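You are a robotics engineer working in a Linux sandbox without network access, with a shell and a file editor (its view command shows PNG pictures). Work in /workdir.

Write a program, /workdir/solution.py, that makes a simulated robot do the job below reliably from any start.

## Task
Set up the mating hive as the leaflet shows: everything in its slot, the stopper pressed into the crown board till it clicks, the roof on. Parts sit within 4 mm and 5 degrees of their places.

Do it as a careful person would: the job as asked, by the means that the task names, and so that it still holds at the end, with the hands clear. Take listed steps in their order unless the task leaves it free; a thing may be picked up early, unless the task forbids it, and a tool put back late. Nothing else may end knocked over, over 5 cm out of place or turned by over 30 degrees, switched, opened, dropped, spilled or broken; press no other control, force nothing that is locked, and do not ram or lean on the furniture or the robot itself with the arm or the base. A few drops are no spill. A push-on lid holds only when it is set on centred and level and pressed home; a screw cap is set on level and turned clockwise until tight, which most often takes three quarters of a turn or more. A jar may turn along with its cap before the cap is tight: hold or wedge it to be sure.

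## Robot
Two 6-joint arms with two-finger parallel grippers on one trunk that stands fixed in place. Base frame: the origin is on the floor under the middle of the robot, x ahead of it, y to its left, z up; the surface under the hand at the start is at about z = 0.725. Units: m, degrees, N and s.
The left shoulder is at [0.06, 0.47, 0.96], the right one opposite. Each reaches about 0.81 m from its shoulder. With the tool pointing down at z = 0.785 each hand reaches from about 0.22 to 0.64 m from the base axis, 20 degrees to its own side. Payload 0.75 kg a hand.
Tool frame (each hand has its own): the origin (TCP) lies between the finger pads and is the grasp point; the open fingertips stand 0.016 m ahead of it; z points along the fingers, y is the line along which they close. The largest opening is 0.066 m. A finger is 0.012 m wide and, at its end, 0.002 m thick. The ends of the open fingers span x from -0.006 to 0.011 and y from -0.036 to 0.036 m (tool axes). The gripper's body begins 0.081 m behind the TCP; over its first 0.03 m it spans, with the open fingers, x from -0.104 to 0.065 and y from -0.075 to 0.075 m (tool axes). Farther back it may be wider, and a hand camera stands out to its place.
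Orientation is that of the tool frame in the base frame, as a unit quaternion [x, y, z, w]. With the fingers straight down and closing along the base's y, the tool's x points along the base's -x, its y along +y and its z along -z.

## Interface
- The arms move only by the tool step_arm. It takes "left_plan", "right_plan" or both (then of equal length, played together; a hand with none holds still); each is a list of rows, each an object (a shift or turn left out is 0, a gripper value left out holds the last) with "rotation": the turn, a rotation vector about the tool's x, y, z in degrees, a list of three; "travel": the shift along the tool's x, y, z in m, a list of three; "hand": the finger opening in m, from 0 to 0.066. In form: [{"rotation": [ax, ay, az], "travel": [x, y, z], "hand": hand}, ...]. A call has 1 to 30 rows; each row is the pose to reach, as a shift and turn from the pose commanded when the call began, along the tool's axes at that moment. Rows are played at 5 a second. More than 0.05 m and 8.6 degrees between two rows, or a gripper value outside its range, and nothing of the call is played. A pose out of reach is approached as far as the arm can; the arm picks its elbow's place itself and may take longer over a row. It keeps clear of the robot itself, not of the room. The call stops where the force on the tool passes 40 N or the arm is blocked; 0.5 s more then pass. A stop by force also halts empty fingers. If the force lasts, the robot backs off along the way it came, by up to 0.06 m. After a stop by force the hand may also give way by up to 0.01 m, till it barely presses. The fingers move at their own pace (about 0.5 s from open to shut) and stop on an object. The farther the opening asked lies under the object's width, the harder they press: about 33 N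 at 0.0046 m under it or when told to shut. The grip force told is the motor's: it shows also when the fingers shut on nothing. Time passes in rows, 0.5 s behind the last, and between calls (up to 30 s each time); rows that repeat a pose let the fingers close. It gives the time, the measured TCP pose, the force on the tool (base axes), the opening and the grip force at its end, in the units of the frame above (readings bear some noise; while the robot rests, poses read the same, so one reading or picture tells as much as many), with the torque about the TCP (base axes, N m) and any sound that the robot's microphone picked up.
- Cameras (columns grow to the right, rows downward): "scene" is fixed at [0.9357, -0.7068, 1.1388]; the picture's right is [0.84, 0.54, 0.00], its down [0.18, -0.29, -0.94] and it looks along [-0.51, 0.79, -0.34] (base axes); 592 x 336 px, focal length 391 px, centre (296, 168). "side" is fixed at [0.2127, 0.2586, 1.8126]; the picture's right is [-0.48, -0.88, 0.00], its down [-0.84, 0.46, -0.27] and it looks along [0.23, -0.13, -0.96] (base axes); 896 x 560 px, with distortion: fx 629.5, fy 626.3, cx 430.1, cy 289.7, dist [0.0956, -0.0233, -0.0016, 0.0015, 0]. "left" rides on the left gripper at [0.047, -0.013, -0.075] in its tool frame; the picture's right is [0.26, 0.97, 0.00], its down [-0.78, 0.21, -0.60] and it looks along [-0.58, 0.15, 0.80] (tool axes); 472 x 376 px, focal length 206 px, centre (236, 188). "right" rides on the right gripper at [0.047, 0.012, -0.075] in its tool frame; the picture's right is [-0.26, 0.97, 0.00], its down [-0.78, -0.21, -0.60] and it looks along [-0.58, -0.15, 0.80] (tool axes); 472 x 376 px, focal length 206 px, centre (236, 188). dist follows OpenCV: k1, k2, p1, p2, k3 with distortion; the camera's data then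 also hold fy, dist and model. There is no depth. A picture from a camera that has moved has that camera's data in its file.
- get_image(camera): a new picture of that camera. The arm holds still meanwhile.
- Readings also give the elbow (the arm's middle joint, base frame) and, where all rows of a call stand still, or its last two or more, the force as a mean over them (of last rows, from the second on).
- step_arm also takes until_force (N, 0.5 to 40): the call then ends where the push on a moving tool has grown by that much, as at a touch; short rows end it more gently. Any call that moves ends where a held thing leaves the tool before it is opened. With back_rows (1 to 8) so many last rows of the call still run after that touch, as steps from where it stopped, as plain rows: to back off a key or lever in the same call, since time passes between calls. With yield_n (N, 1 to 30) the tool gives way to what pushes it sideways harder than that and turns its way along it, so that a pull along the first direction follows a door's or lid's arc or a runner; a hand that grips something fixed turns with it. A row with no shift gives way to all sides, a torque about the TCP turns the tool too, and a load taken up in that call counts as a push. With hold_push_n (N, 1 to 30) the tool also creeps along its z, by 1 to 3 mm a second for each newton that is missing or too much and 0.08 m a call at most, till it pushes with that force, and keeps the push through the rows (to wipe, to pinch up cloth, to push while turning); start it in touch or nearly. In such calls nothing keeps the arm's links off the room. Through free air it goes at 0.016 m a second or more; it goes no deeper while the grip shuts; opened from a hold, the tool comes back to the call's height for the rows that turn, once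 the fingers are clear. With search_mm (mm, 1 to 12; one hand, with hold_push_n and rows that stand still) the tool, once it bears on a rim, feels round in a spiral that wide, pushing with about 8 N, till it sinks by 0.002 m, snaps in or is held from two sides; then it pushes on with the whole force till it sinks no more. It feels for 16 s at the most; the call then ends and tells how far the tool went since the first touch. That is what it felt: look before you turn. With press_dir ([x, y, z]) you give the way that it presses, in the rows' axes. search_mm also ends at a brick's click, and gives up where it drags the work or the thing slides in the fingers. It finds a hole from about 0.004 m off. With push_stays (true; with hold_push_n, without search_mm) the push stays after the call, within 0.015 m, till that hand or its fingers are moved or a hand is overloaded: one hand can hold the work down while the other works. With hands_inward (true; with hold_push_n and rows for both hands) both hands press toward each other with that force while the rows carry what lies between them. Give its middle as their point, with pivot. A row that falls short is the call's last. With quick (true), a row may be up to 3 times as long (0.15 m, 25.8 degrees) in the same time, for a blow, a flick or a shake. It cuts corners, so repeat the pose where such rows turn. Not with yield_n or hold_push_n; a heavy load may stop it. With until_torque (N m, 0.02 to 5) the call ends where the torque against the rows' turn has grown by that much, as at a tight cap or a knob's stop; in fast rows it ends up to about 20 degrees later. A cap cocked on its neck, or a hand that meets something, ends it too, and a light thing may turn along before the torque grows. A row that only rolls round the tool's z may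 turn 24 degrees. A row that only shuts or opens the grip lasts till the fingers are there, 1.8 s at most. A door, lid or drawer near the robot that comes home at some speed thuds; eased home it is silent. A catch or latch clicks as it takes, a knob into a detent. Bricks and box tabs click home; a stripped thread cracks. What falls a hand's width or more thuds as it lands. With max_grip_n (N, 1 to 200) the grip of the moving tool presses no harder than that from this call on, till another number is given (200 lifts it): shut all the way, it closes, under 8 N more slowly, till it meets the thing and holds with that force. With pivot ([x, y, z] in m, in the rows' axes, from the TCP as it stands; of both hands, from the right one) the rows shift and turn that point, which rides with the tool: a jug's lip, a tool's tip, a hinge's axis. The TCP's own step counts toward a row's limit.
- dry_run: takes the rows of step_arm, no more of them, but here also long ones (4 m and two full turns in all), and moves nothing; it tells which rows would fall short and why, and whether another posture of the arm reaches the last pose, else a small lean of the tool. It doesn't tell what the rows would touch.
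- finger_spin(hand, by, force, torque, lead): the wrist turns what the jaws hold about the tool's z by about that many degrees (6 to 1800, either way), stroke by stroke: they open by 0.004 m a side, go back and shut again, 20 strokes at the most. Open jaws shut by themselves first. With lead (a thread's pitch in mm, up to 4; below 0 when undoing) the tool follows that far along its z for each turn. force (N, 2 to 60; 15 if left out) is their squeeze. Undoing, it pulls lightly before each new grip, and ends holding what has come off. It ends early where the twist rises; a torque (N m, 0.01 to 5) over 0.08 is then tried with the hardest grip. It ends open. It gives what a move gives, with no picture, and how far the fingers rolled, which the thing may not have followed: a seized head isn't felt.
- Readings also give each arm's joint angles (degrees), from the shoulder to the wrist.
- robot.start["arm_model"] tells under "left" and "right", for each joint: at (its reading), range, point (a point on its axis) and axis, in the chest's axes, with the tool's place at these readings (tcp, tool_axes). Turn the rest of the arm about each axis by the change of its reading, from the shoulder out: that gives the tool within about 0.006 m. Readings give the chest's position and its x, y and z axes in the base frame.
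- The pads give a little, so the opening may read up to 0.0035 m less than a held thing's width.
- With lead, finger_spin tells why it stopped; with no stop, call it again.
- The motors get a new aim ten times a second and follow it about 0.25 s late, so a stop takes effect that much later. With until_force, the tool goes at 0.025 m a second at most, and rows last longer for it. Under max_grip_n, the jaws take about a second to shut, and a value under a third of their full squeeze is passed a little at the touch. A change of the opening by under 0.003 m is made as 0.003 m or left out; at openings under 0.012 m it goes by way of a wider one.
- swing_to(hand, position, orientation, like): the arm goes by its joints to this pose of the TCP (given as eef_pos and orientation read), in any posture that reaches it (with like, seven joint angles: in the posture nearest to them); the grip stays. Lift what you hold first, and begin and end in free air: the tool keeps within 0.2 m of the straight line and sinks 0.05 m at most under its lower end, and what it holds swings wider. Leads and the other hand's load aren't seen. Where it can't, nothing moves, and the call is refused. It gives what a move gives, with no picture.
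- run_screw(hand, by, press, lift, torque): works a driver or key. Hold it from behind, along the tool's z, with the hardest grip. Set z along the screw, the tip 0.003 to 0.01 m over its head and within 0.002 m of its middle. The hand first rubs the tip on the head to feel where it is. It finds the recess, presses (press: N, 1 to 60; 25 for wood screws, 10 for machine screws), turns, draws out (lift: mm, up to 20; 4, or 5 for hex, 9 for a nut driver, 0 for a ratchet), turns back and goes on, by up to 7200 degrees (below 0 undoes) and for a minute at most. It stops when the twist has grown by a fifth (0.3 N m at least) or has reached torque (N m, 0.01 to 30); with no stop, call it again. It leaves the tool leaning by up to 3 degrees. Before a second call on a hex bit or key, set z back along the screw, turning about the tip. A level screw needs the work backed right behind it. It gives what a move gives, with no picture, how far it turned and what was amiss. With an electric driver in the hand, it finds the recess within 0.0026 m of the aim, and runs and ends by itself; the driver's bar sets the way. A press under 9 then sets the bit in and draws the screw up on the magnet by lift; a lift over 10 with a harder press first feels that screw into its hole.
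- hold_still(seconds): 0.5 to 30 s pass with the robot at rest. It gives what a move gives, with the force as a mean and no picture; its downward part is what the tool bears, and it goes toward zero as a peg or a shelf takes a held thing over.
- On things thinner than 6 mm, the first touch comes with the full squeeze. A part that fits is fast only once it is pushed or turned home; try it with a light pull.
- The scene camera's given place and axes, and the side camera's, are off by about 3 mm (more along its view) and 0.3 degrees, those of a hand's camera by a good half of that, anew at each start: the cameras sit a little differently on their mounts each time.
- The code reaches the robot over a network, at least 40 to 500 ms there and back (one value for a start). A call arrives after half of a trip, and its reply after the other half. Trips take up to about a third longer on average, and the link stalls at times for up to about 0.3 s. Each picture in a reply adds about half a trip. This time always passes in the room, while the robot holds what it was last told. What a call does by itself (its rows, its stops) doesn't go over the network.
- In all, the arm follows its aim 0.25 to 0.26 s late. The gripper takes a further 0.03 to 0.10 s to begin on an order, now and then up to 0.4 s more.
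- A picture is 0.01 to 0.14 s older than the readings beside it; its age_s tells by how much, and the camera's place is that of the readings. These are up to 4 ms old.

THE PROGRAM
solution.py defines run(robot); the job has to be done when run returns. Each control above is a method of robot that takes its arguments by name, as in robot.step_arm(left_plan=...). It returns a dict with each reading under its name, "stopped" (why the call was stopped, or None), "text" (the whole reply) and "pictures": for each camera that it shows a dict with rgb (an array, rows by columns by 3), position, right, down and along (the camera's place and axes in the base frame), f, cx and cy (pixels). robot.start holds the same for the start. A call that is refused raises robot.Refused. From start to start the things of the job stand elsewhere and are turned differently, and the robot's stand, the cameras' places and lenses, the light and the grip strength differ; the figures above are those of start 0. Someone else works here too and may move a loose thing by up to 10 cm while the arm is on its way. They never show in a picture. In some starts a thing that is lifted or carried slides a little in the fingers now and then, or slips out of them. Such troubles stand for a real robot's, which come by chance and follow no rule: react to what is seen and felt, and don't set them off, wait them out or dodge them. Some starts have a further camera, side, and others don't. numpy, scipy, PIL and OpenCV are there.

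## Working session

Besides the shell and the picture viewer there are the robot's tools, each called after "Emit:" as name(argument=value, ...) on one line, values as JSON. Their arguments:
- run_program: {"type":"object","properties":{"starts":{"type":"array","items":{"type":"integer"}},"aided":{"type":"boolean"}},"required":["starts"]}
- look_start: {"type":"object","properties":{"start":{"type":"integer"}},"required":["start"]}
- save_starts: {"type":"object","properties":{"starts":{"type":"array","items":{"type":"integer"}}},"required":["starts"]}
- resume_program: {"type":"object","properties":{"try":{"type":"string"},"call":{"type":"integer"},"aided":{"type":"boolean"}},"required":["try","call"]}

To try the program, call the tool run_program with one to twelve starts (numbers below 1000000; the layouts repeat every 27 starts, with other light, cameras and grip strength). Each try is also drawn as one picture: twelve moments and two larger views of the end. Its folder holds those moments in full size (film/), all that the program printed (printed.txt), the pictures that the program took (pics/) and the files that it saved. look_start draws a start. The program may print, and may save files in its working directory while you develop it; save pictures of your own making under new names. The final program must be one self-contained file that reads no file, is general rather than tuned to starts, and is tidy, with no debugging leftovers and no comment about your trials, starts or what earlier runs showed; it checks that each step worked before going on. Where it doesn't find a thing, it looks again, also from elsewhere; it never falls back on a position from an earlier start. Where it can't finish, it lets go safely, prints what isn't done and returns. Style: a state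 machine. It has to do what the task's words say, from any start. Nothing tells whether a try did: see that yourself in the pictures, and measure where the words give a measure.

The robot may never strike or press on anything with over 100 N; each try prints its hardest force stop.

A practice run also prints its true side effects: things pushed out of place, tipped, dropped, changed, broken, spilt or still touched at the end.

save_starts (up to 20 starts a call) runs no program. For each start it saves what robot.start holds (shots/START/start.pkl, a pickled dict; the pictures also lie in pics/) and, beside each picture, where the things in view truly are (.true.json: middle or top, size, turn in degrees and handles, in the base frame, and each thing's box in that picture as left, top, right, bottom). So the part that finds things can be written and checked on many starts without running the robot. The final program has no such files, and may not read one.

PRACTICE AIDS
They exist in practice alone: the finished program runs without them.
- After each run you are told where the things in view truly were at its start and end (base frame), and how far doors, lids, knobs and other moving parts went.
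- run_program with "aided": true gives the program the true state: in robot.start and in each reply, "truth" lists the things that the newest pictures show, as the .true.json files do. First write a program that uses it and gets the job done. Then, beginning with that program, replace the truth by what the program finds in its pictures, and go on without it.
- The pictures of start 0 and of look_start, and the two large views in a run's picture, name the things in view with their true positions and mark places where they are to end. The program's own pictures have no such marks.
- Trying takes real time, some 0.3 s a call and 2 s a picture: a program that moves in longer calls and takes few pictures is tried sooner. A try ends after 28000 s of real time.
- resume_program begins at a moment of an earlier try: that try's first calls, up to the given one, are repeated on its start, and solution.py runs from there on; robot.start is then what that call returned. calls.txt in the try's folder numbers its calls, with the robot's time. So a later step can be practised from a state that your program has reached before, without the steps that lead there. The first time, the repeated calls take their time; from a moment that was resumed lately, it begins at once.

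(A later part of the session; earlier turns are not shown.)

```bash
cd /workdir/dev; cat src/c_*.py src/d_*.py
```

```text
# ------------------------------------------------------------------ what is known

class Node:
    """A frame that rides on its parent, or stands in the room if it has none."""

    def __init__(self, name, T=EYE, parent=None):
        self.name, self.T, self.parent, self.slot = name, T, parent, None

    @property
    def world(self):
        return self.T if self.parent is None else self.parent.world @ self.T

    def rides_on(self, other):
        return self is other or (self.parent is not None and self.parent.rides_on(other))

    def state(self):
        return self.T

    def nudge(self, state, step):
        self.T = state @ step_pose(step)

    def basis(self):
        """The step of this frame for each of its uncertain quantities."""
        return np.eye(6)

    def sway(self, size):
        """The step of this frame in the room, as a function of all uncertain quantities."""
        M = np.zeros((6, size)) if self.parent is None else adjoint(inv(self.T)) @ self.parent.sway(size)
        M[:, self.slot] += self.basis()
        return M


class Belief:
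    """The joint covariance of all nodes, six quantities each."""

    def __init__(self):
        self.nodes, self.cov = [], np.zeros((0, 0))

    def reset(self, node, doubt):
        if node.slot is None:
            node.slot = slice(len(self.cov), len(self.cov) + 6)
            self.nodes.append(node)
            self.cov = np.pad(self.cov, (0, 6))
        self.cov[node.slot, :] = self.cov[:, node.slot] = 0
        self.loosen(node, doubt)

    def loosen(self, node, doubt):
        self.cov[node.slot, node.slot] += doubt @ doubt.T

    def relative(self, node, other):
        size = len(self.cov)
        return node.sway(size) - adjoint(inv(node.world) @ other.world) @ other.sway(size)

    def save(self):
        return [(n, n.parent, n.state()) for n in self.nodes], self.cov.copy()

    def restore(self, saved):
        for node, parent, state in saved[0]:
            node.parent = parent
            node.nudge(state, np.zeros(6))
        self.cov = saved[1].copy()


# ------------------------------------------------------------------ fitting shapes to pictures

def features(rgb):
    """Brightness and two colour ratios, on a logarithmic scale."""
    c = np.log(np.asarray(rgb, np.float32) + 12)
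    r, g, b = c[..., 0], c[..., 1], c[..., 2]
    return np.stack([(r + g) * 0.3, (r - g) * 1.2, b - (r + g) / 2], -1)


def colour_fit(seen, expected):
    """1 where the hue and saturation seen agree with those expected, falling to 0."""
    c, e = seen[..., 1:], expected[..., 1:]
    strength = (e * e).sum(-1)
    scale = np.clip((c * e).sum(-1) / (strength + 1e-6), 0.55, 1.35)
    off = ((c - scale[..., None] * e) ** 2).sum(-1)
    return 1 / (1 + (off / (0.02 + 0.03 * strength)) ** 2)


def sample(image, uv):
    uv = uv.astype(np.float32)
    return cv2.remap(image, uv[..., 0], uv[..., 1], cv2.INTER_LINEAR, borderMode=cv2.BORDER_REPLICATE)


def cast(things, o, d):
    """Distance, material and normal of what each ray meets first."""
    far, material, normal = np.full(len(d), np.inf), np.zeros(len(d), int), np.tile([0.0, 0, 1], (len(d), 1))
    for thing in things:
        T = thing.world
        R = T[:3, :3]
        rays, distance, stuff, n = thing.shape.cast((o - T[:3, 3]) @ R, d @ R)
        nearer = distance < far[rays]
        rays = rays[nearer]
        far[rays], material[rays], normal[rays] = distance[nearer], stuff[nearer], n[nearer] @ R.T
    return far, material, normal


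class Picture:
    def __init__(self, data, camera):
        self.camera, self.rgb = camera, data["rgb"]
        self.f = np.array([data["f"], data.get("fy", data["f"])])
        self.centre = np.array([data["cx"], data["cy"]]) - 0.5
        self.distortion = data.get("dist")
        self.size = np.array(self.rgb.shape[1::-1])
        self.soft = cv2.GaussianBlur(self.rgb.astype(np.float32), (0, 0), 0.6)
        self.features = features(self.soft)
        self.hidden = np.zeros(self.rgb.shape[:2], np.uint8)

    def project(self, points):
        local = apply(inv(self.camera.world), points)
        u = local[..., :2] / np.maximum(local[..., 2:], MM)
        if self.distortion is not None:
            k1, k2, p1, p2 = self.distortion[:4]
            x, y = u[..., 0], u[..., 1]
            r2 = np.minimum(x * x + y * y, 2)
            g = 1 + k1 * r2 + k2 * r2 * r2
            u = np.stack([x * g + 2 * p1 * x * y + p2 * (r2 + 2 * x * x), y * g + p1 * (r2 + 2 * y * y) + 2 * p2 * x * y], -1)
        return u * self.f + self.centre

    def cover(self, hulls, margin, mask=None):
        """Marks the pixels behind convex bodies, given by their corners, as hidden."""
        mask = self.hidden if mask is None else mask
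        depth = apply(inv(self.camera.world), hulls)[..., 2]
        for corners, ahead in zip(self.project(hulls), depth):
            if ahead.max() > 0.01:
                outline = cv2.convexHull(np.clip(corners, -3e4, 3e4).astype(np.int32))
                cv2.fillConvexPoly(mask, outline, 1)
                cv2.polylines(mask, [outline], True, 1, 2 * margin)

    def shows(self, uv, border=2):
        inside = np.all((uv >= border) & (uv <= self.size - 1 - border), -1)
        at = np.clip(np.rint(uv), 0, self.size - 1).astype(int)
        return inside & (self.hidden[at[..., 1], at[..., 0]] == 0)


class Outline:
    """The visible edge points of one thing in one picture, with the look of both sides."""

    def __init__(self, picture, thing, scene, most=350):
        self.picture, self.thing = picture, thing
        T, eye = thing.world, picture.camera.world[:3, 3]
        points, ways = apply(T, thing.shape.points), thing.shape.ways @ T[:3, :3].T
        uv = picture.project(points)
        i = np.flatnonzero(picture.shows(uv) & ((points - eye) @ picture.camera.world[:3, 2] > 0.02))
        ray = unit(points[i] - eye)
        seen = cast(scene, eye, ray)[0] > np.linalg.norm(points[i] - eye, axis=1) - 0.4 * MM
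        i, ray = i[seen], ray[seen]
        along = picture.project(points[i] + ways[i] * MM) - uv[i]
        normal = unit(along[:, ::-1] * [-1, 1])
        across = unit(np.cross(ray, ways[i]))
        across *= np.sign(((picture.project(points[i] + across * MM) - uv[i]) * normal).sum(1))[:, None]
        beside = unit(ray + across * np.array([0.25, -0.25, 2, -2])[:, None, None] / picture.f[0])
        far, material, facing = (x.reshape(4, len(i), *x.shape[1:]) for x in cast(scene, eye, beside.reshape(-1, 3)))
        up = np.clip(facing[..., 2:], 0, 1)
        looks = LOOKS[material, 0] * up + LOOKS[material, 1] * (1 - up)
        contrast = np.linalg.norm(looks[0] - looks[1], axis=1)
        crease = (np.abs((facing[0] * facing[1]).sum(1)) < 0.5) | (np.ptp(np.minimum(far[:2], 9), axis=0) > 0.015)
        crowded = (np.linalg.norm(looks[:2] - looks[2:], axis=2) > 0.12) | ((facing[:2] * facing[2:]).sum(2) < 0.5)
        length = np.minimum(np.linalg.norm(along, axis=1) * Shape.STEP / MM / 3, 1)
        weight = np.where(contrast > 0.12, np.minimum(contrast / 0.5, 1), 0.25 * crease) * length * 0.35 ** crowded.sum(0)
        change = looks[0] - looks[1] + looks[2] - looks[3]
        k = np.flatnonzero(weight > 0.04)
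        stride = max(1, len(k) / most)
        k = k[(np.arange(int(len(k) / stride)) * stride).astype(int)]
        self.points, self.normal, self.weight = thing.shape.points[i[k]], normal[k], weight[k] * stride
        self.looks, self.doubt = looks[2:, k], HUE_DOUBT[material[2:, k]]
        self.change, self.signed = unit(change[k]), np.linalg.norm(change[k], axis=1) > 0.24

    def profile(self, reach, pitch):
        """How much each place along each point's normal looks like that edge, and where it is."""
        uv = self.picture.project(apply(self.thing.world, self.points))
        gap, count = int(round(1 / pitch)), int(math.ceil(reach / pitch))
        t = np.arange(-count - 2 * gap, count + 2 * gap + 1) * pitch
        at = uv[:, None] + t[:, None] * self.normal[:, None]
        seen, light = sample(self.picture.features, at), sample(self.picture.soft, at)
        glare = np.clip((light[..., 0] - 238) / 15, 0, 0.85)

        def aside(values, pixels):
            return values[:, (2 + pixels) * gap:values.shape[1] - (2 - pixels) * gap]

        change = aside(seen, 1) - aside(seen, -1)
        size = np.linalg.norm(change, axis=-1)
        agree = (change * self.change[:, None]).sum(-1) / (size + 1e-6)
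        score = np.where(self.signed[:, None], np.clip(agree, 0, 1), 0.8) * size ** 2 / (size ** 2 + 0.006)
        for pixels, look, doubt in zip((2, -2), self.looks, self.doubt[..., None]):
            doubt = np.maximum(doubt, aside(glare, pixels) * (look[:, :1] > GLARING))
            score *= doubt + (1 - doubt) * colour_fit(aside(seen, pixels), look[:, None])
        slope = np.linalg.norm(aside(light, 1) - aside(light, -1), axis=-1)
        before, here, after = slope[:, :-2], slope[:, 1:-1], slope[:, 2:]
        peak = np.pad((here >= before) & (here > after), ((0, 0), (1, 1)))
        fine = np.clip(0.5 * (before - after) / np.minimum(before - 2 * here + after, -1e-6), -0.5, 0.5)
        shown = self.picture.shows(at, 1)
        return score * peak * aside(shown, 2) * aside(shown, -2), aside(t[None], 0) + np.pad(fine, ((0, 0), (1, 1))) * pitch

    def jacobian(self):
        """Pixels along the normals for a step of the thing."""
        nearby = self.picture.project(apply(self.thing.world, self.points + np.eye(4, 3)[:, None] * 1e-4))
        slope = ((nearby[:3] - nearby[3]) * self.normal).sum(2).T * 1e4
        return np.c_[slope, np.cross(self.points, slope)]


class Fit:
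    """Moves the nodes, within their uncertainty, till the things' edges fall on those seen."""
    TRUST = 0.25
    SHAKE = spread(0.15, 0.15, 0.25, 0.05, 0.05, 0.05)

    def __init__(self, belief, pictures, things, scene, tries=3, reach=60):
        self.belief, self.things, self.scene, self.reach = belief, things, scene, reach
        self.pairs = [(p, t) for p in pictures for t in things]
        self.start = [(node, node.state()) for node in belief.nodes]
        self.rng = np.random.default_rng(0)
        self.whiten()
        self.z, self.cov = np.zeros(self.root.shape[1]), np.eye(self.root.shape[1])
        self.draw()
        results = []
        for z in self.guesses(tries):
            self.set(z)
            self.refine(3.5, 2.2, 1.5)
            self.refine(1.3, 1.0)
            results.append((self.judge(), self.z))
        self.set(max(results, key=lambda r: r[0])[1])
        self.refine(1.0, 0.8)
        self.merit = self.judge()

    def whiten(self):
        """Finds the few independent unit normal quantities that show in the pictures."""
        M = np.array([self.belief.relative(t, p.camera) for p, t in self.pairs])
        scaled = (M * np.array([1, 1, 1, 0.1, 0.1, 0.1])[:, None]).reshape(-1, M.shape[2])
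        size, way = np.linalg.eigh(scaled @ self.belief.cov @ scaled.T)
        keep = size > 1e-10
        self.root = self.belief.cov @ scaled.T @ (way[:, keep] / np.sqrt(size[keep]))
        self.steps = dict(zip(self.pairs, M @ self.root))

    def set(self, z):
        self.z, x = z, self.root @ z
        for node, state in self.start:
            node.nudge(state, x[node.slot])

    def draw(self):
        self.lines = [o for o in (Outline(p, t, self.scene) for p, t in self.pairs) if len(o.points) > 2]
        if self.lines:
            self.J = np.vstack([o.jacobian() @ self.steps[o.picture, o.thing] for o in self.lines])
            self.weight = np.concatenate([o.weight for o in self.lines])
            ends = np.cumsum([0] + [len(o.points) for o in self.lines])
            self.rows = [slice(a, b) for a, b in zip(ends, ends[1:])]

    def profiles(self, reach, pitch=1.0):
        return (np.vstack(x) for x in zip(*(o.profile(reach, pitch) for o in self.lines)))

    def guesses(self, tries, draws=500):
        """Distinct starting points, from random sets of likely edge matches."""
        if not self.lines:
            return [self.z]
        wander = np.linalg.norm(self.J, axis=1)
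        reach = int(np.clip(2.5 * np.percentile(wander, 85) + 2, 4, self.reach))
        score, at = self.profiles(reach)
        odds = (score ** 2 * self.weight[:, None] * np.exp(-0.5 * (at / (1.5 * wander[:, None] + 1)) ** 2)).ravel()
        if odds.sum() <= 0:
            return [self.z]
        Z = [self.z[None]]
        for k in (2, 3, 4, 6):
            pick = self.rng.choice(len(odds), (draws, k), p=odds / odds.sum())
            A = self.J[pick // score.shape[1]]
            Z.append((A * np.linalg.solve(A @ A.transpose(0, 2, 1) + 0.7 * np.eye(k), at.ravel()[pick][..., None])).sum(1))
        Z = np.vstack(Z)
        some = self.rng.permutation(len(score))[:300]
        J, weight = self.J[some], self.weight[some] * len(score) / len(some)
        score, at, rows = score[some].astype(np.float32), at[some], np.arange(len(some))
        apart = np.subtract.outer(*[np.arange(score.shape[1], dtype=np.float32)] * 2)
        for width in (2.5, 1.8, 1.2):
            near = score[:, None, :] * np.exp(-0.5 * (apart / width) ** 2)
            where = np.clip(np.rint(Z @ J.T) + reach, 0, 2 * reach).astype(int)
            value = near.max(2)[rows, where] * weight
            best = np.argsort(0.5 * (Z * Z).sum(1) - self.TRUST * value.sum(1))[:60]
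            goal = at[rows, near.argmax(2)[rows, where[best]]]
            WJ = value[best][:, :, None] * J * self.TRUST / width
            Z = np.linalg.solve(WJ.transpose(0, 2, 1) @ J + np.eye(J.shape[1]), (WJ * goal[:, :, None]).sum(1)[..., None])[..., 0]
        out = []
        for z in Z:
            if len(out) < tries and all(np.average((J @ (z - y)) ** 2, weights=weight) > 4 for y in out):
                out.append(z)
        return out

    def matches(self, width):
        score, at = self.profiles(2.5 * width + 1, 0.5 if width < 2 else 1.0)
        near = score * np.exp(-0.5 * (at / width) ** 2)
        rows, k = np.arange(len(near)), near.argmax(1)
        return near[rows, k] * self.weight, at[rows, k]

    def refine(self, *widths):
        self.draw()
        for width in widths if self.lines else ():
            value, goal = self.matches(width)
            self.stiffness = value * self.TRUST / (0.5 * width) ** 2
            WJ = self.J * self.stiffness[:, None]
            self.set(self.z + np.linalg.solve(WJ.T @ self.J + np.eye(len(self.z)), WJ.T @ goal - self.z))

    def judge(self):
        """Sets for each thing the edge length that should show, and the share of it that does."""
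        self.due, found = dict.fromkeys(self.things, 0.0), dict.fromkeys(self.things, 0.0)
        if self.lines:
            value = self.matches(1.0)[0]
            for line, rows in zip(self.lines, self.rows):
                found[line.thing] += value[rows].sum()
                self.due[line.thing] += line.weight.sum()
        self.share = {t: found[t] / (self.due[t] + 1) for t in self.things}
        return self.TRUST * (sum(found.values()) - 0.3 * sum(self.due.values())) - 0.5 * self.z @ self.z

    def keep(self):
        """Narrows the belief by what was seen, allowing for small errors of shape and lens."""
        gain = np.eye(len(self.z))
        for line, rows in zip(self.lines, self.rows) if self.lines else ():
            J, steps = line.jacobian(), self.steps[line.picture, line.thing]
            told = (J * self.stiffness[rows, None]).T @ J
            shake = adjoint(inv(line.thing.world) @ line.picture.camera.world) @ self.SHAKE
            gain += steps.T @ np.linalg.solve(np.eye(6) + told @ shake @ shake.T, told) @ steps
        self.belief.cov = self.belief.cov - self.root @ (np.eye(len(gain)) - np.linalg.inv(gain)) @ self.root.T


# ------------------------------------------------------------------ searching by colour

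FIELD = np.array([(0.16, -0.62), (0.78, 0.62)])


def table_look(picture):
    """The features of the bare table in this picture."""
    x, y = np.meshgrid(np.linspace(0.25, 0.65, 50), np.linspace(-0.55, 0.55, 120))
    points = np.c_[x.ravel(), y.ravel(), np.full(x.size, TABLE)]
    uv = picture.project(points)
    seen = sample(picture.features, uv[None])[0][picture.shows(uv)]
    seen = seen[np.all(np.abs(seen - TABLE_LOOK) < (0.42, 0.17, 0.2), 1)]
    return np.median(seen, 0) if len(seen) > 100 else TABLE_LOOK


def likeness(picture, materials):
    """For each pixel, from 0 to 1, how much it looks like one of the materials."""
    seen = picture.features - (table_look(picture) - TABLE_LOOK).astype(np.float32)
    best = np.zeros(seen.shape[:2], np.float32)
    for look in [*(x for m in materials for x in (*LOOKS[m], LOOKS[m].mean(0))), TABLE_LOOK]:
        strength = np.linalg.norm(look[1:] - TABLE_LOOK[1:])
        width = np.array([0.2, 0.06 + 0.12 * strength, 0.07 + 0.15 * strength], np.float32)
        like = 1 / (1 + (((seen - look.astype(np.float32)) / width) ** 2).sum(-1) / 4) ** 3
        if look is TABLE_LOOK:
            return best / (best + like + 0.08)
        best = np.maximum(best, like)


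def scattered(places, scores, count, crowd):
    """The indices of the best places, but of no more than a crowd close together."""
    out = []
    for k in np.argsort(-scores)[:50 * count]:
        if len(out) < count and (np.linalg.norm(places[out] - places[k], axis=1) < 0.06).sum() < crowd:
            out.append(k)
    return out


class Hunt:
    """Finds poses at which the outline of a convex body is filled with its colours, and no more."""
    WAYS = np.array([(math.cos(a), math.sin(a)) for a in np.arange(0.2, 2 * math.pi, math.pi / 6)], np.float32)

    def __init__(self, pictures, hull, materials, others, rng):
        self.hull, self.rng, self.views = hull, rng, []
        self.middle = (hull.min(0) + hull.max(0)) / 2
        for picture in pictures:
            hidden = picture.hidden.copy()
            for other in others:
                picture.cover(apply(other.world, other.shape.hull)[None], 1, hidden)
            self.views.append((picture, np.pad((likeness(picture, materials) - 0.4) * (hidden == 0), 1)))

    def score(self, poses):
        total = np.zeros(len(poses))
        for picture, like in self.views:
            middle = apply(poses, self.middle[None])[:, 0]
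            ahead = (middle - picture.camera.world[:3, 3]) @ picture.camera.world[:3, 2] > 0.08
            i = np.flatnonzero(ahead & (np.abs(picture.project(middle) - picture.size / 2) < picture.size * 0.6).all(1))
            uv = picture.project(apply(poses[i], self.hull)).astype(np.float32)
            rim = np.take_along_axis(uv, (uv @ self.WAYS.T).argmax(1)[..., None], 1)
            rim = np.concatenate([rim, (rim + np.roll(rim, 1, 1)) / 2, (rim + 3 * np.roll(rim, 1, 1)) / 4], 1)
            centre = rim.mean(1, keepdims=True)
            out = rim - centre
            band = unit(out) * (2 + 0.06 * np.linalg.norm(out, axis=2, keepdims=True))
            for weight, at in ((0.4, centre + out * 0.45), (0.6, rim - band), (-0.8, rim + 1.3 * band)):
                at = np.clip(at + 1.5, 0, picture.size + 1).astype(int)
                total[i] += weight * like[at[..., 1], at[..., 0]].mean(1)
        return total

    def stand(self, places, turns):
        """Poses with the middle over x, y and the lowest corner at z."""
        poses = np.tile(EYE, (len(places), 1, 1))
        poses[:, :3, :3] = turns
        poses[:, :3, 3] = places - np.c_[(turns @ self.middle)[:, :2], (turns[:, 2] @ self.hull.T).min(1)]
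        return poses

    def best(self, rests, tumbled=False, count=4, draws=7000):
        """The likeliest poses, resting on the table in one of the given ways or lying anyhow."""
        rng = self.rng
        places = np.c_[rng.uniform(*FIELD, (draws, 2)), np.full(draws, TABLE)]
        turns = Rotation.from_rotvec(rng.uniform(-math.pi, math.pi, (draws, 1)) * (0, 0, 1)).as_matrix()
        turns = turns @ np.array(rests)[rng.integers(len(rests), size=draws), :3, :3]
        return self.climb(places, turns, tumbled, count)

    def fallen(self, T, draws=15000):
        """The likeliest poses after a fall from the given one, on top of whatever was below."""
        rng, middle = self.rng, apply(T, self.middle)
        places = np.c_[middle[:2] + rng.normal(size=(draws, 2)) * 0.04, rng.uniform(TABLE, min(middle[2], TABLE + 0.14) + MM, draws)]
        turns = Rotation.from_rotvec(rng.normal(size=(draws, 3)) * rng.choice((0.1, 0.4, 1.5), (draws, 1))).as_matrix()
        return self.climb(places, turns @ T[:3, :3], True, 4)

    def climb(self, places, turns, tumbled, count):
        rng = self.rng
        keep = scattered(places, self.score(self.stand(places, turns)), 40, 10)
        places, turns = places[keep], turns[keep]
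        free = np.array([1, 1, tumbled, tumbled, tumbled, 1])
        for size in (1, 1, 0.5, 0.5, 0.25, 0.12) + (0.5, 0.25, 0.12) * tumbled:
            steps = rng.normal(size=(len(places), 30, 6)) * free * size * (0.014, 0.014, 0.008, 0.4, 0.4, 0.4)
            steps[:, 0] = 0
            near = (places[:, None] + steps[..., :3]).reshape(-1, 3)
            near[:, 2] = np.maximum(near[:, 2], TABLE)
            turned = Rotation.from_rotvec(steps[..., 3:].reshape(-1, 3)).as_matrix() @ np.repeat(turns, 30, 0)
            scores = self.score(self.stand(near, turned)).reshape(-1, 30)
            keep = scores.argmax(1) + 30 * np.arange(len(places))
            places, turns, scores = near[keep], turned[keep], scores.max(1)
        poses, out = self.stand(places, turns), []
        for k in np.argsort(-scores):
            if scores[k] > max(0.15, 0.45 * scores.max()) and not any(self.same(poses[k], poses[i]) for i in out):
                out.append(k)
        return list(poses[out][scattered(places[out], scores[out], count, 2)])

    def same(self, A, B):
        apart = np.linalg.norm(apply(A, self.hull)[:, None] - apply(B, self.hull), axis=2)
        return apart.min(1).mean() < 0.008 + 0.06 * np.ptp(self.hull, axis=0).max()
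```

```bash
cd /workdir/dev; cat src/e_*.py src/f_*.py
```

```text
# ------------------------------------------------------------------ the arms

class Trouble(Exception):
    """A step did not work out."""


# Degrees by which each joint rests off its command: by weight (SAG) and, against its last
# motion, by friction (DRAG). Columns: constant, then per metre of lever of elbow, wrist, hand.
SAG = np.array([(0, 0, 0, 0), (0.164, 1.54, -0.06, 1.535), (-0.103, 0, 0.51, 1.2),
                (0, 0, 0, 6.04), (0.047, 0, 0, 1.77), (0, 0, 0, 0)])
DRAG = np.array([(0.15, 0, 0, 0), (0.052, 0.39, 0.06, 1.285), (0.27, 0, 0.07, 0.425),
                 (0.13, 0, 0, 0), (0.153, 0, 0, 0.43), (0.13, 0, 0, 0)])
HAND_MASS = 0.5
WIDE = 0.066
TIP = shift(3.5, 0, 16)
FINGERTIPS = np.array([(0, 0.03, 0.01), (0, -0.03, 0.01), (0, 0, -0.02)])


class Sight(Node):
    """A hand's camera as it stood at given joint readings."""

    def __init__(self, arm):
        self.arm, self.read, self.basis_of, self.cached = arm, arm.read, (None, None), None

    @property
    def world(self):
        arm = self.arm
        if self.basis_of[0] is not arm.error or self.basis_of[1] is not arm.camera.T:
            self.basis_of = arm.error, arm.camera.T
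            self.cached = links(arm.shoulder, self.read + arm.error)[-1] @ arm.camera.T
        return self.cached

    def sway(self, size):
        arm, M = self.arm, np.zeros((6, size))
        M[:, arm.slot] = adjoint(inv(arm.camera.T)) @ jacobian(arm.shoulder, self.read + arm.error)
        M[:, arm.camera.slot] = np.eye(6)
        return M


class Arm(Node):
    """An arm's tool frame. Its uncertain quantities are the errors of the joint readings."""

    def __init__(self, side, robot, belief, call):
        super().__init__(side)
        self.belief, self.call = belief, call
        self.mirror = 1 if side == "left" else -1
        self.signs = np.array([-self.mirror, 1, 1, -self.mirror, 1, -self.mirror])
        self.shoulder = np.array([0.06, 0.47 * self.mirror, 0.96])
        self.home = np.array([-15.0 * self.mirror, -15, 100, 0, 90, 0])
        self.error, self.read, self.way, self.bias = np.zeros(6), None, np.ones(6), np.zeros((2, 6))
        self.load, self.load_grip, self.mass, self.held_width, self.opening = None, None, 0, 0, WIDE
        belief.reset(self, np.diag(np.radians([1.2, 1.2, 1.2, 3, 2.2, 3])))
        self.sense(robot.start)
        self.aim, self.aim_is_exact = self.T, False
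        self.camera = Node(side + " camera", inv(self.T) @ camera_pose(robot.start["pictures"][side]), self)
        belief.reset(self.camera, spread(1.3, 1.3, 2.5, 0.2, 0.2, 0.2))

    @property
    def q(self):
        return self.read + self.error

    def state(self):
        return self.error

    def nudge(self, state, step):
        self.error = state + np.degrees(step)
        self.T = links(self.shoulder, self.q)[-1]

    def basis(self):
        return jacobian(self.shoulder, self.q)

    def sense(self, reply):
        """Takes the readings in; the tool's pose refines the rounded joint angles."""
        q = np.delete(reply[self.name + "_joint angles"], 2) * self.signs
        told = pose(reply[self.name + "_eef_pos"], Rotation.from_quat(reply[self.name + "_orientation"]).as_matrix())
        weight = 1 / np.array([5e-5] * 3 + [6e-4] * 3)
        A = np.vstack([jacobian(self.shoulder, q) * weight[:, None], np.eye(6) / 5e-4])
        off = np.r_[step_between(links(self.shoulder, q)[-1], told) * weight, np.zeros(6)]
        q = q + np.degrees(np.linalg.lstsq(A, off, rcond=None)[0])
        if self.read is not None:
            moved = np.abs(q - self.read)
            self.belief.loosen(self, np.diag(np.radians(0.013 * np.sqrt(moved + moved.mean()))))
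        self.read, self.width = q, reply[self.name + "_width"]
        self.force = np.array(reply[self.name + "_ft_force"])
        self.nudge(self.error, np.zeros(6))

    def hand(self):
        """The boxes of the gripper and of what it holds, in the tool frame."""
        boxes = gripper(self.width)
        return boxes + self.load.shape.solid.moved(self.load.T) if self.load else boxes

    def boxes(self, q=None):
        frames = links(self.shoulder, self.q if q is None else q)
        return gripper(self.width).moved(frames[6]) + FOREARM_BOX.moved(frames[2]) + UPPER_ARM_BOX.moved(frames[1])

    def droop(self, path, ways, push=0):
        """How far the joints will rest off their commands along a path, the fingertips pushing down with so many N."""
        frames = links(self.shoulder, path)
        origins, axes = frames[:, :6, :3, 3], (frames[:, :6, :3, :3] @ JOINT_AXES[:, :, None])[..., 0]

        def lever(frame, point):
            return (np.cross(apply(frames[:, frame], [point]) - origins, (0, 0, -1)) * axes).sum(2)

        hand = lever(6, (0, 0, -0.1)) - push / (9.81 * HAND_MASS) * lever(6, TIP[:3, 3])
        if self.load:
            hand += self.mass / HAND_MASS * lever(6, apply(self.load.T, self.load.shape.middle))
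        levers = np.stack([lever(2, (0, 0, 0)), lever(4, (0, 0, 0)), hand], 2)
        drag = DRAG[:, 0] + np.abs((levers * DRAG[:, 1:]).sum(2))
        return SAG[:, 0] + (levers * SAG[:, 1:]).sum(2) - ways * drag + np.where(ways > 0, *self.bias)

    def follow(self, path, learn=0.0):
        """Plays joint angles, one set a row, making up for sag and friction."""
        ways, turning = [], self.q
        for q in path:
            onward = (q - turning) * self.way
            self.way = np.where(onward < -0.02, -self.way, self.way)
            turning = np.where((onward > 0) | (onward < -0.02), q, turning)
            ways.append(self.way)
        path, ways = np.vstack([self.q, path, path[-1]]), np.array([ways[0], *ways, ways[-1]])
        reply = self.play(links(self.shoulder, path - self.error - self.droop(path, ways))[:, -1])
        miss = np.clip(self.q - path[-1], -1.5, 1.5)
        self.bias += learn * miss * np.minimum(0.5 + np.abs(miss), 1) * np.where([self.way > 0, self.way < 0], 1, 0.5)
        return reply

    def play(self, poses):
        rows = []
        for A, B in zip([self.aim, *poses], poses):
            step = step_between(A, B)
            n = int(max(np.linalg.norm(step[:3]) / 0.046, np.linalg.norm(step[3:]) / 0.14)) + 1
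            rows += [A @ step_pose(step * (k + 1) / n) for k in range(n)]
        for chunk in np.array_split(rows, math.ceil(len(rows) / 28)):
            steps = [step_between(self.aim, T) for T in chunk]
            plan = [{"travel": s[:3].tolist(), "rotation": np.degrees(s[3:]).tolist()} for s in steps]
            reply = self.call("step_arm", **{self.name + "_plan": plan})
            self.aim = chunk[-1]
            if reply["stopped"]:
                self.lose_aim()
                raise Trouble(f"the {self.name} arm was stopped: {reply['stopped']}")
        return reply

    def bear_down(self, T, push):
        """With the tool held up near a pose, makes the fingertips push straight down."""
        q = joints_for(self.shoulder, T[None])
        goal = links(self.shoulder, q - self.error - self.droop(q, 0 * q, push))[0, -1]
        self.play(self.aim @ step_poses(np.outer((0.3, 0.6, 0.85, 1, 1, 1), step_between(self.aim, goal))))

    def lose_aim(self):
        """After a stop the commanded pose can only be guessed."""
        self.aim_is_exact = False
        self.aim = links(self.shoulder, self.read - self.droop(self.q[None], 0 * self.way[None])[0])[-1]

    def travel(self, chain):
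        """Goes by straight lines in joint space through free air."""
        if not self.aim_is_exact:
            q = self.read - self.droop(self.q[None], 0 * self.way[None])[0]
            T = links(self.shoulder, q)[-1]
            self.call("swing_to", hand=self.name, position=T[:3, 3].tolist(),
                      orientation=Rotation.from_matrix(T[:3, :3]).as_quat().tolist(),
                      like=np.insert(q * self.signs, 2, 0).tolist())
            self.aim, self.aim_is_exact = T, True
        path = []
        for a, b in zip(chain, chain[1:]):
            n = int(np.abs((b - a) / (3.5, 3.5, 5, 7, 6, 9)).max()) + 3
            path += list(a + (b - a) * (1 - np.cos(np.linspace(0.6, math.pi, n)))[:, None] / 2)
        self.follow(np.array(path), learn=0.3)

    def glide(self, goal, pace=0.012, learn=0.5):
        """Moves the tool along a straight line, easing off at the end."""
        step = step_between(self.T, goal)
        n = int(max(np.linalg.norm(step[:3]) / pace, np.linalg.norm(step[3:]) / 0.08) + 2.5)
        share = 1 - (1 - np.arange(1, n + 1) / n) ** 1.7
        poses = self.T @ step_poses(step * share[:, None])
        if leeway(self.shoulder, poses).min() < min(-2, leeway(self.shoulder, self.T) - 1):
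            raise Trouble(f"the {self.name} arm cannot reach there")
        return self.follow(joints_for(self.shoulder, poses), learn)

    def miss(self, goal, points=FINGERTIPS):
        """How far the worst of some points on the tool is off its goal; height counts little."""
        return np.linalg.norm((apply(self.T, points) - apply(goal, points)) * (1, 1, 0.35), axis=1).max()

    def settle(self, goal, within=0.8 * MM, points=FINGERTIPS):
        for _ in range(4):
            if self.miss(goal, points) > within:
                self.glide(goal)

    def grip(self, opening):
        if abs(opening - self.opening) > MM:
            self.opening = opening
            self.call("step_arm", **{self.name + "_plan": [{"hand": float(opening)}] * 3})

    def open(self):
        self.grip(WIDE)

    def hold(self, thing, grip):
        self.load, self.load_grip, self.mass, self.held_width = thing, grip, thing.mass, self.width

    def has_lost_load(self):
        return self.load is not None and self.width < 0.4 * self.held_width

    def picture(self, other):
        picture = Picture(self.call("get_image", camera=self.name)["pictures"][self.name], Sight(self))
        picture.cover(apply(self.T, finger_hulls(self.width)), 3)
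        picture.cover(apply(other.T, finger_hulls(other.width)), 3)
        picture.cover(other.boxes().corners()[-6:], 2)
        return picture


# ------------------------------------------------------------------ grips and places

Grip = namedtuple("Grip", "T width opening cost final")
RELEASE = 5 * MM
PAD = shift(3, 0, 6)
BACK_OFF = 40
HALF_TURN = (EYE, rz(180))
SEEN = 0.24


def pinches(point, across, width, slack, tilts=range(-60, 61, 10), cost=0.0, final=True, toward=(0, 0, -1)):
    """Grips that pinch a point (mm) across a direction, each tilted about that direction."""
    return [Grip(pose(np.array(point) * MM, np.c_[np.cross(y, toward), y, toward]) @ ry(tilt) @ inv(PAD),
                 width * MM, (width + slack) * MM, cost + (tilt / 45) ** 2, final)
            for y in (unit(across), -unit(across)) for tilt in tilts]


def grip_gaps(grips, at, room, leaving=False, far=0.008):
    """The least gap to the room of the gripper on its way into, or out of, each grip of a thing at a pose."""
    poses = np.array([g.T for g in grips])
    openings = np.array([g.width + RELEASE - 2 * MM if leaving else g.opening for g in grips])
    way = np.array([shift(z=-back) for back in (0, BACK_OFF / 2, BACK_OFF)])
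    gaps = np.zeros(len(grips))
    for opening in set(openings):
        same = openings == opening
        gaps[same] = gripper(opening).gaps(at @ poses[same, None] @ way, room, far).reshape(-1, len(way)).min(1)
    return gaps


class Thing(Node):
    """A thing on the table. turns: poses of it with much the same outline. rests: the ways it lies."""

    def __init__(self, name, shape, turns=(EYE,), rests=(EYE,), grips=(), mass=0.0):
        super().__init__(name)
        self.shape, self.turns, self.rests, self.mass = shape, turns, rests, mass
        self.known = self.seen = self.handled = False
        self.grips = [g for g, gap in zip(grips, grip_gaps(grips, EYE, shape.solid)) if gap > 0.2 * MM] if grips else []

    def boxes(self):
        return self.shape.solid.moved(self.world)

    def centre(self):
        return apply(self.world, self.shape.middle)

    def doubt(self, size=1.0):
        """How the thing may have moved: in the fingers, in its slot, or about on the table."""
        if isinstance(self.parent, Arm):
            return self.at_pads(spread(1.5, 0.1, 1.5, 0.1, 2.5, 0.1)) * size
        about = adjoint(pose(self.shape.middle, self.T[:3, :3].T))
        if self.parent is not None:
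            return about @ spread(1, 1, 0.6, 0.5, 0.5, 0.6) * size
        return about @ (spread(2, 2, 0, 0, 0, 1.5) if self.lies_flat() else spread(1.5, 1.5, 1, 1.2, 1.2, 1.5)) * size

    def least_share(self):
        """The share of its edges that has to show. Cork hardly stands out against the crown board."""
        if self.parent is None:
            return SEEN
        return 0 if self.shape is STOPPER else SEEN / 2 if isinstance(self.parent, Arm) else SEEN

    def at_pads(self, doubt):
        return adjoint(inv(self.T) @ PAD) @ doubt

    def lies_flat(self):
        level = any(self.T[2, :3] @ rest[2, :3] > 0.9999 for rest in self.rests)
        return level and self.shape is not SLIDE and abs(apply(self.T, self.shape.hull)[:, 2].min() - TABLE) < 0.3 * MM


class Part(Thing):
    """A thing that goes into the hive. goals: its right poses there. stops: where it is lined up
    on its way in, as shifts from the goal along the hive's axes. stands: it may be laid on the table."""

    def __init__(self, name, shape, place, alike, stops, stands=True, **more):
        super().__init__(name, shape, **more)
        self.stands = stands
        self.goals = [shift(*place) @ T for T in alike]
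        self.stops = [shift(*stop) for stop in stops]
        self.placed = False
        showing = apply(self.goals[0], shape.hull)[:, 2] > 0.095
        self.marks = shape.hull[showing] if showing.any() else shape.hull

    def off(self, T, goal):
        """How far the corners that show in the hive are from their places."""
        if self.shape is STOPPER:
            return apply(T, self.shape.middle[None]) - apply(goal, self.shape.middle[None])
        return apply(T, self.marks) - apply(goal, self.marks)


def above(*heights):
    return [(0, 0, h) for h in heights]


X, Y, Z = np.eye(3)


def make_slide():
    middle = shift(0, 1.7, 28)
    turns = [middle @ ry(a) @ rz(b) @ inv(middle) for a in (0, 90, 180, 270) for b in (0, 180)]
    grips = pinches((0, -11, 48), X, 16, 11, range(-30, 31, 10), toward=unit((0, 1, -1)))
    for height, skew, roll in product((18, 28, 38, 48), (0, -11, 11, -22, 22), (0, -12, 12)):
        R = (ry(skew) @ rz(roll))[:3, :3]
        cost = ((height - 33) / 15) ** 2 + (skew / 12) ** 2 + (roll / 9) ** 2
        width = (50 + 0.2 * abs(skew)) / R[0, 0]
        grips += pinches((0, 2.5, height), R @ X, width, 66 - width, range(-84, 85, 12), cost, False, toward=R @ -Y)
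    for (y, z, length, lean), x in product(((1.7, 28, 56, 0), (-2.1, 30.6, 60, 26)), (0, -5, 5, -14, 14)):
        R = rx(lean)[:3, :3]
        grips += pinches((x, y, z), R @ Z, length, 66 - length, range(-56, 57, 8), 3 + lean / 10 + abs(x) / 10, False, toward=R @ -Y)
    return Part("entrance slide", SLIDE, (PORCH, -70.4, 12), [EYE],
                [(0, -25, 60), (0, -4, 37), *above(35, 28.5, 0)],
                turns=turns, rests=(rx(64), rx(-90)), grips=grips, mass=0.015)


def rim_pinches(thickness, slack, side):
    """Grips on an upright plate: at its top to seat it, and at its sides to pass it on."""
    grips = [g for y in (-20, 0, 20) for g in pinches((0, y, 85), X, thickness, slack, cost=abs(y) / 30)]
    for sign, z in product((-1, 1), (60, 82)):
        grips += pinches((0, sign * side, z), X, thickness, slack, range(-45, 46, 15), 1, False, toward=unit((0, -sign, -1)))
    return grips


def make_parts():
    """The parts in the leaflet's order."""
    excluder = Part("queen excluder", EXCLUDER, (46, 0, 12), HALF_TURN, above(125, 109, 102.5, 96.5, 0), stands=False,
                    grips=rim_pinches(4, 18, 47), mass=0.03, rests=(ry(90),))
    feeder = Part("fondant feeder", FEEDER, (79.5, 0, 12), HALF_TURN, above(125, 109, 102.5, 96.5, 91, 84.5, 0), mass=0.15,
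                  grips=pinches((0, 0, 85), Y, 8, 24) + pinches((0, 0, 90), Y, 8, 24, cost=0.5))
    bar = rim_pinches(18, 14, 44)
    frames = [Part(f"comb frame {k + 1}", FRAME, (x, 0, 23), HALF_TURN, above(112, 19, 12.5, 6.5, 0), stands=False, grips=bar, mass=0.04)
              for k, x in enumerate(np.take(FRAME_SLOTS, (2, 3, 1, 0)))]
    handles = [g for x in (-1, 1) for g in pinches((51 * x, 0, 18), Y, 17, 20) + pinches((67.5 * x, 0, 18), X, 55, 11, cost=1)]
    crown = Part("crown board", CROWN, (0, 0, 112), HALF_TURN, above(35, 9, 0), grips=handles, mass=0.09)
    around = [rz(a) for a in range(0, 360, 30)]
    stopper = Part("stopper", STOPPER, (0, 0, 112), around, above(35, 10, 2), mass=0.005,
                   grips=[g for T in around[:6] for g in pinches((0, 0, 19), T[:3, 0], 26, 20, range(-45, 46, 15))])
    roof = Part("hive roof", ROOF, (0, 0, 104), HALF_TURN, above(51, 19, 0), grips=pinches((0, 0, 58), Y, 20, 20), mass=0.2)
    return [make_slide(), excluder, feeder, *frames, crown, stopper, roof]


def make_hive():
    places = [((x, y, 80), Y) for x in (0, -80, 80) for y in (-59, 59)] + [((x, 0, 80), X) for x in (-112, 112)]
    walls = [g for p, across in places for g in pinches(p, across, 14, 20, range(-45, 46, 15), abs(p[0]) / 80, False)]
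    return Thing("mating hive", HIVE, HALF_TURN, grips=walls, mass=0.25)
```

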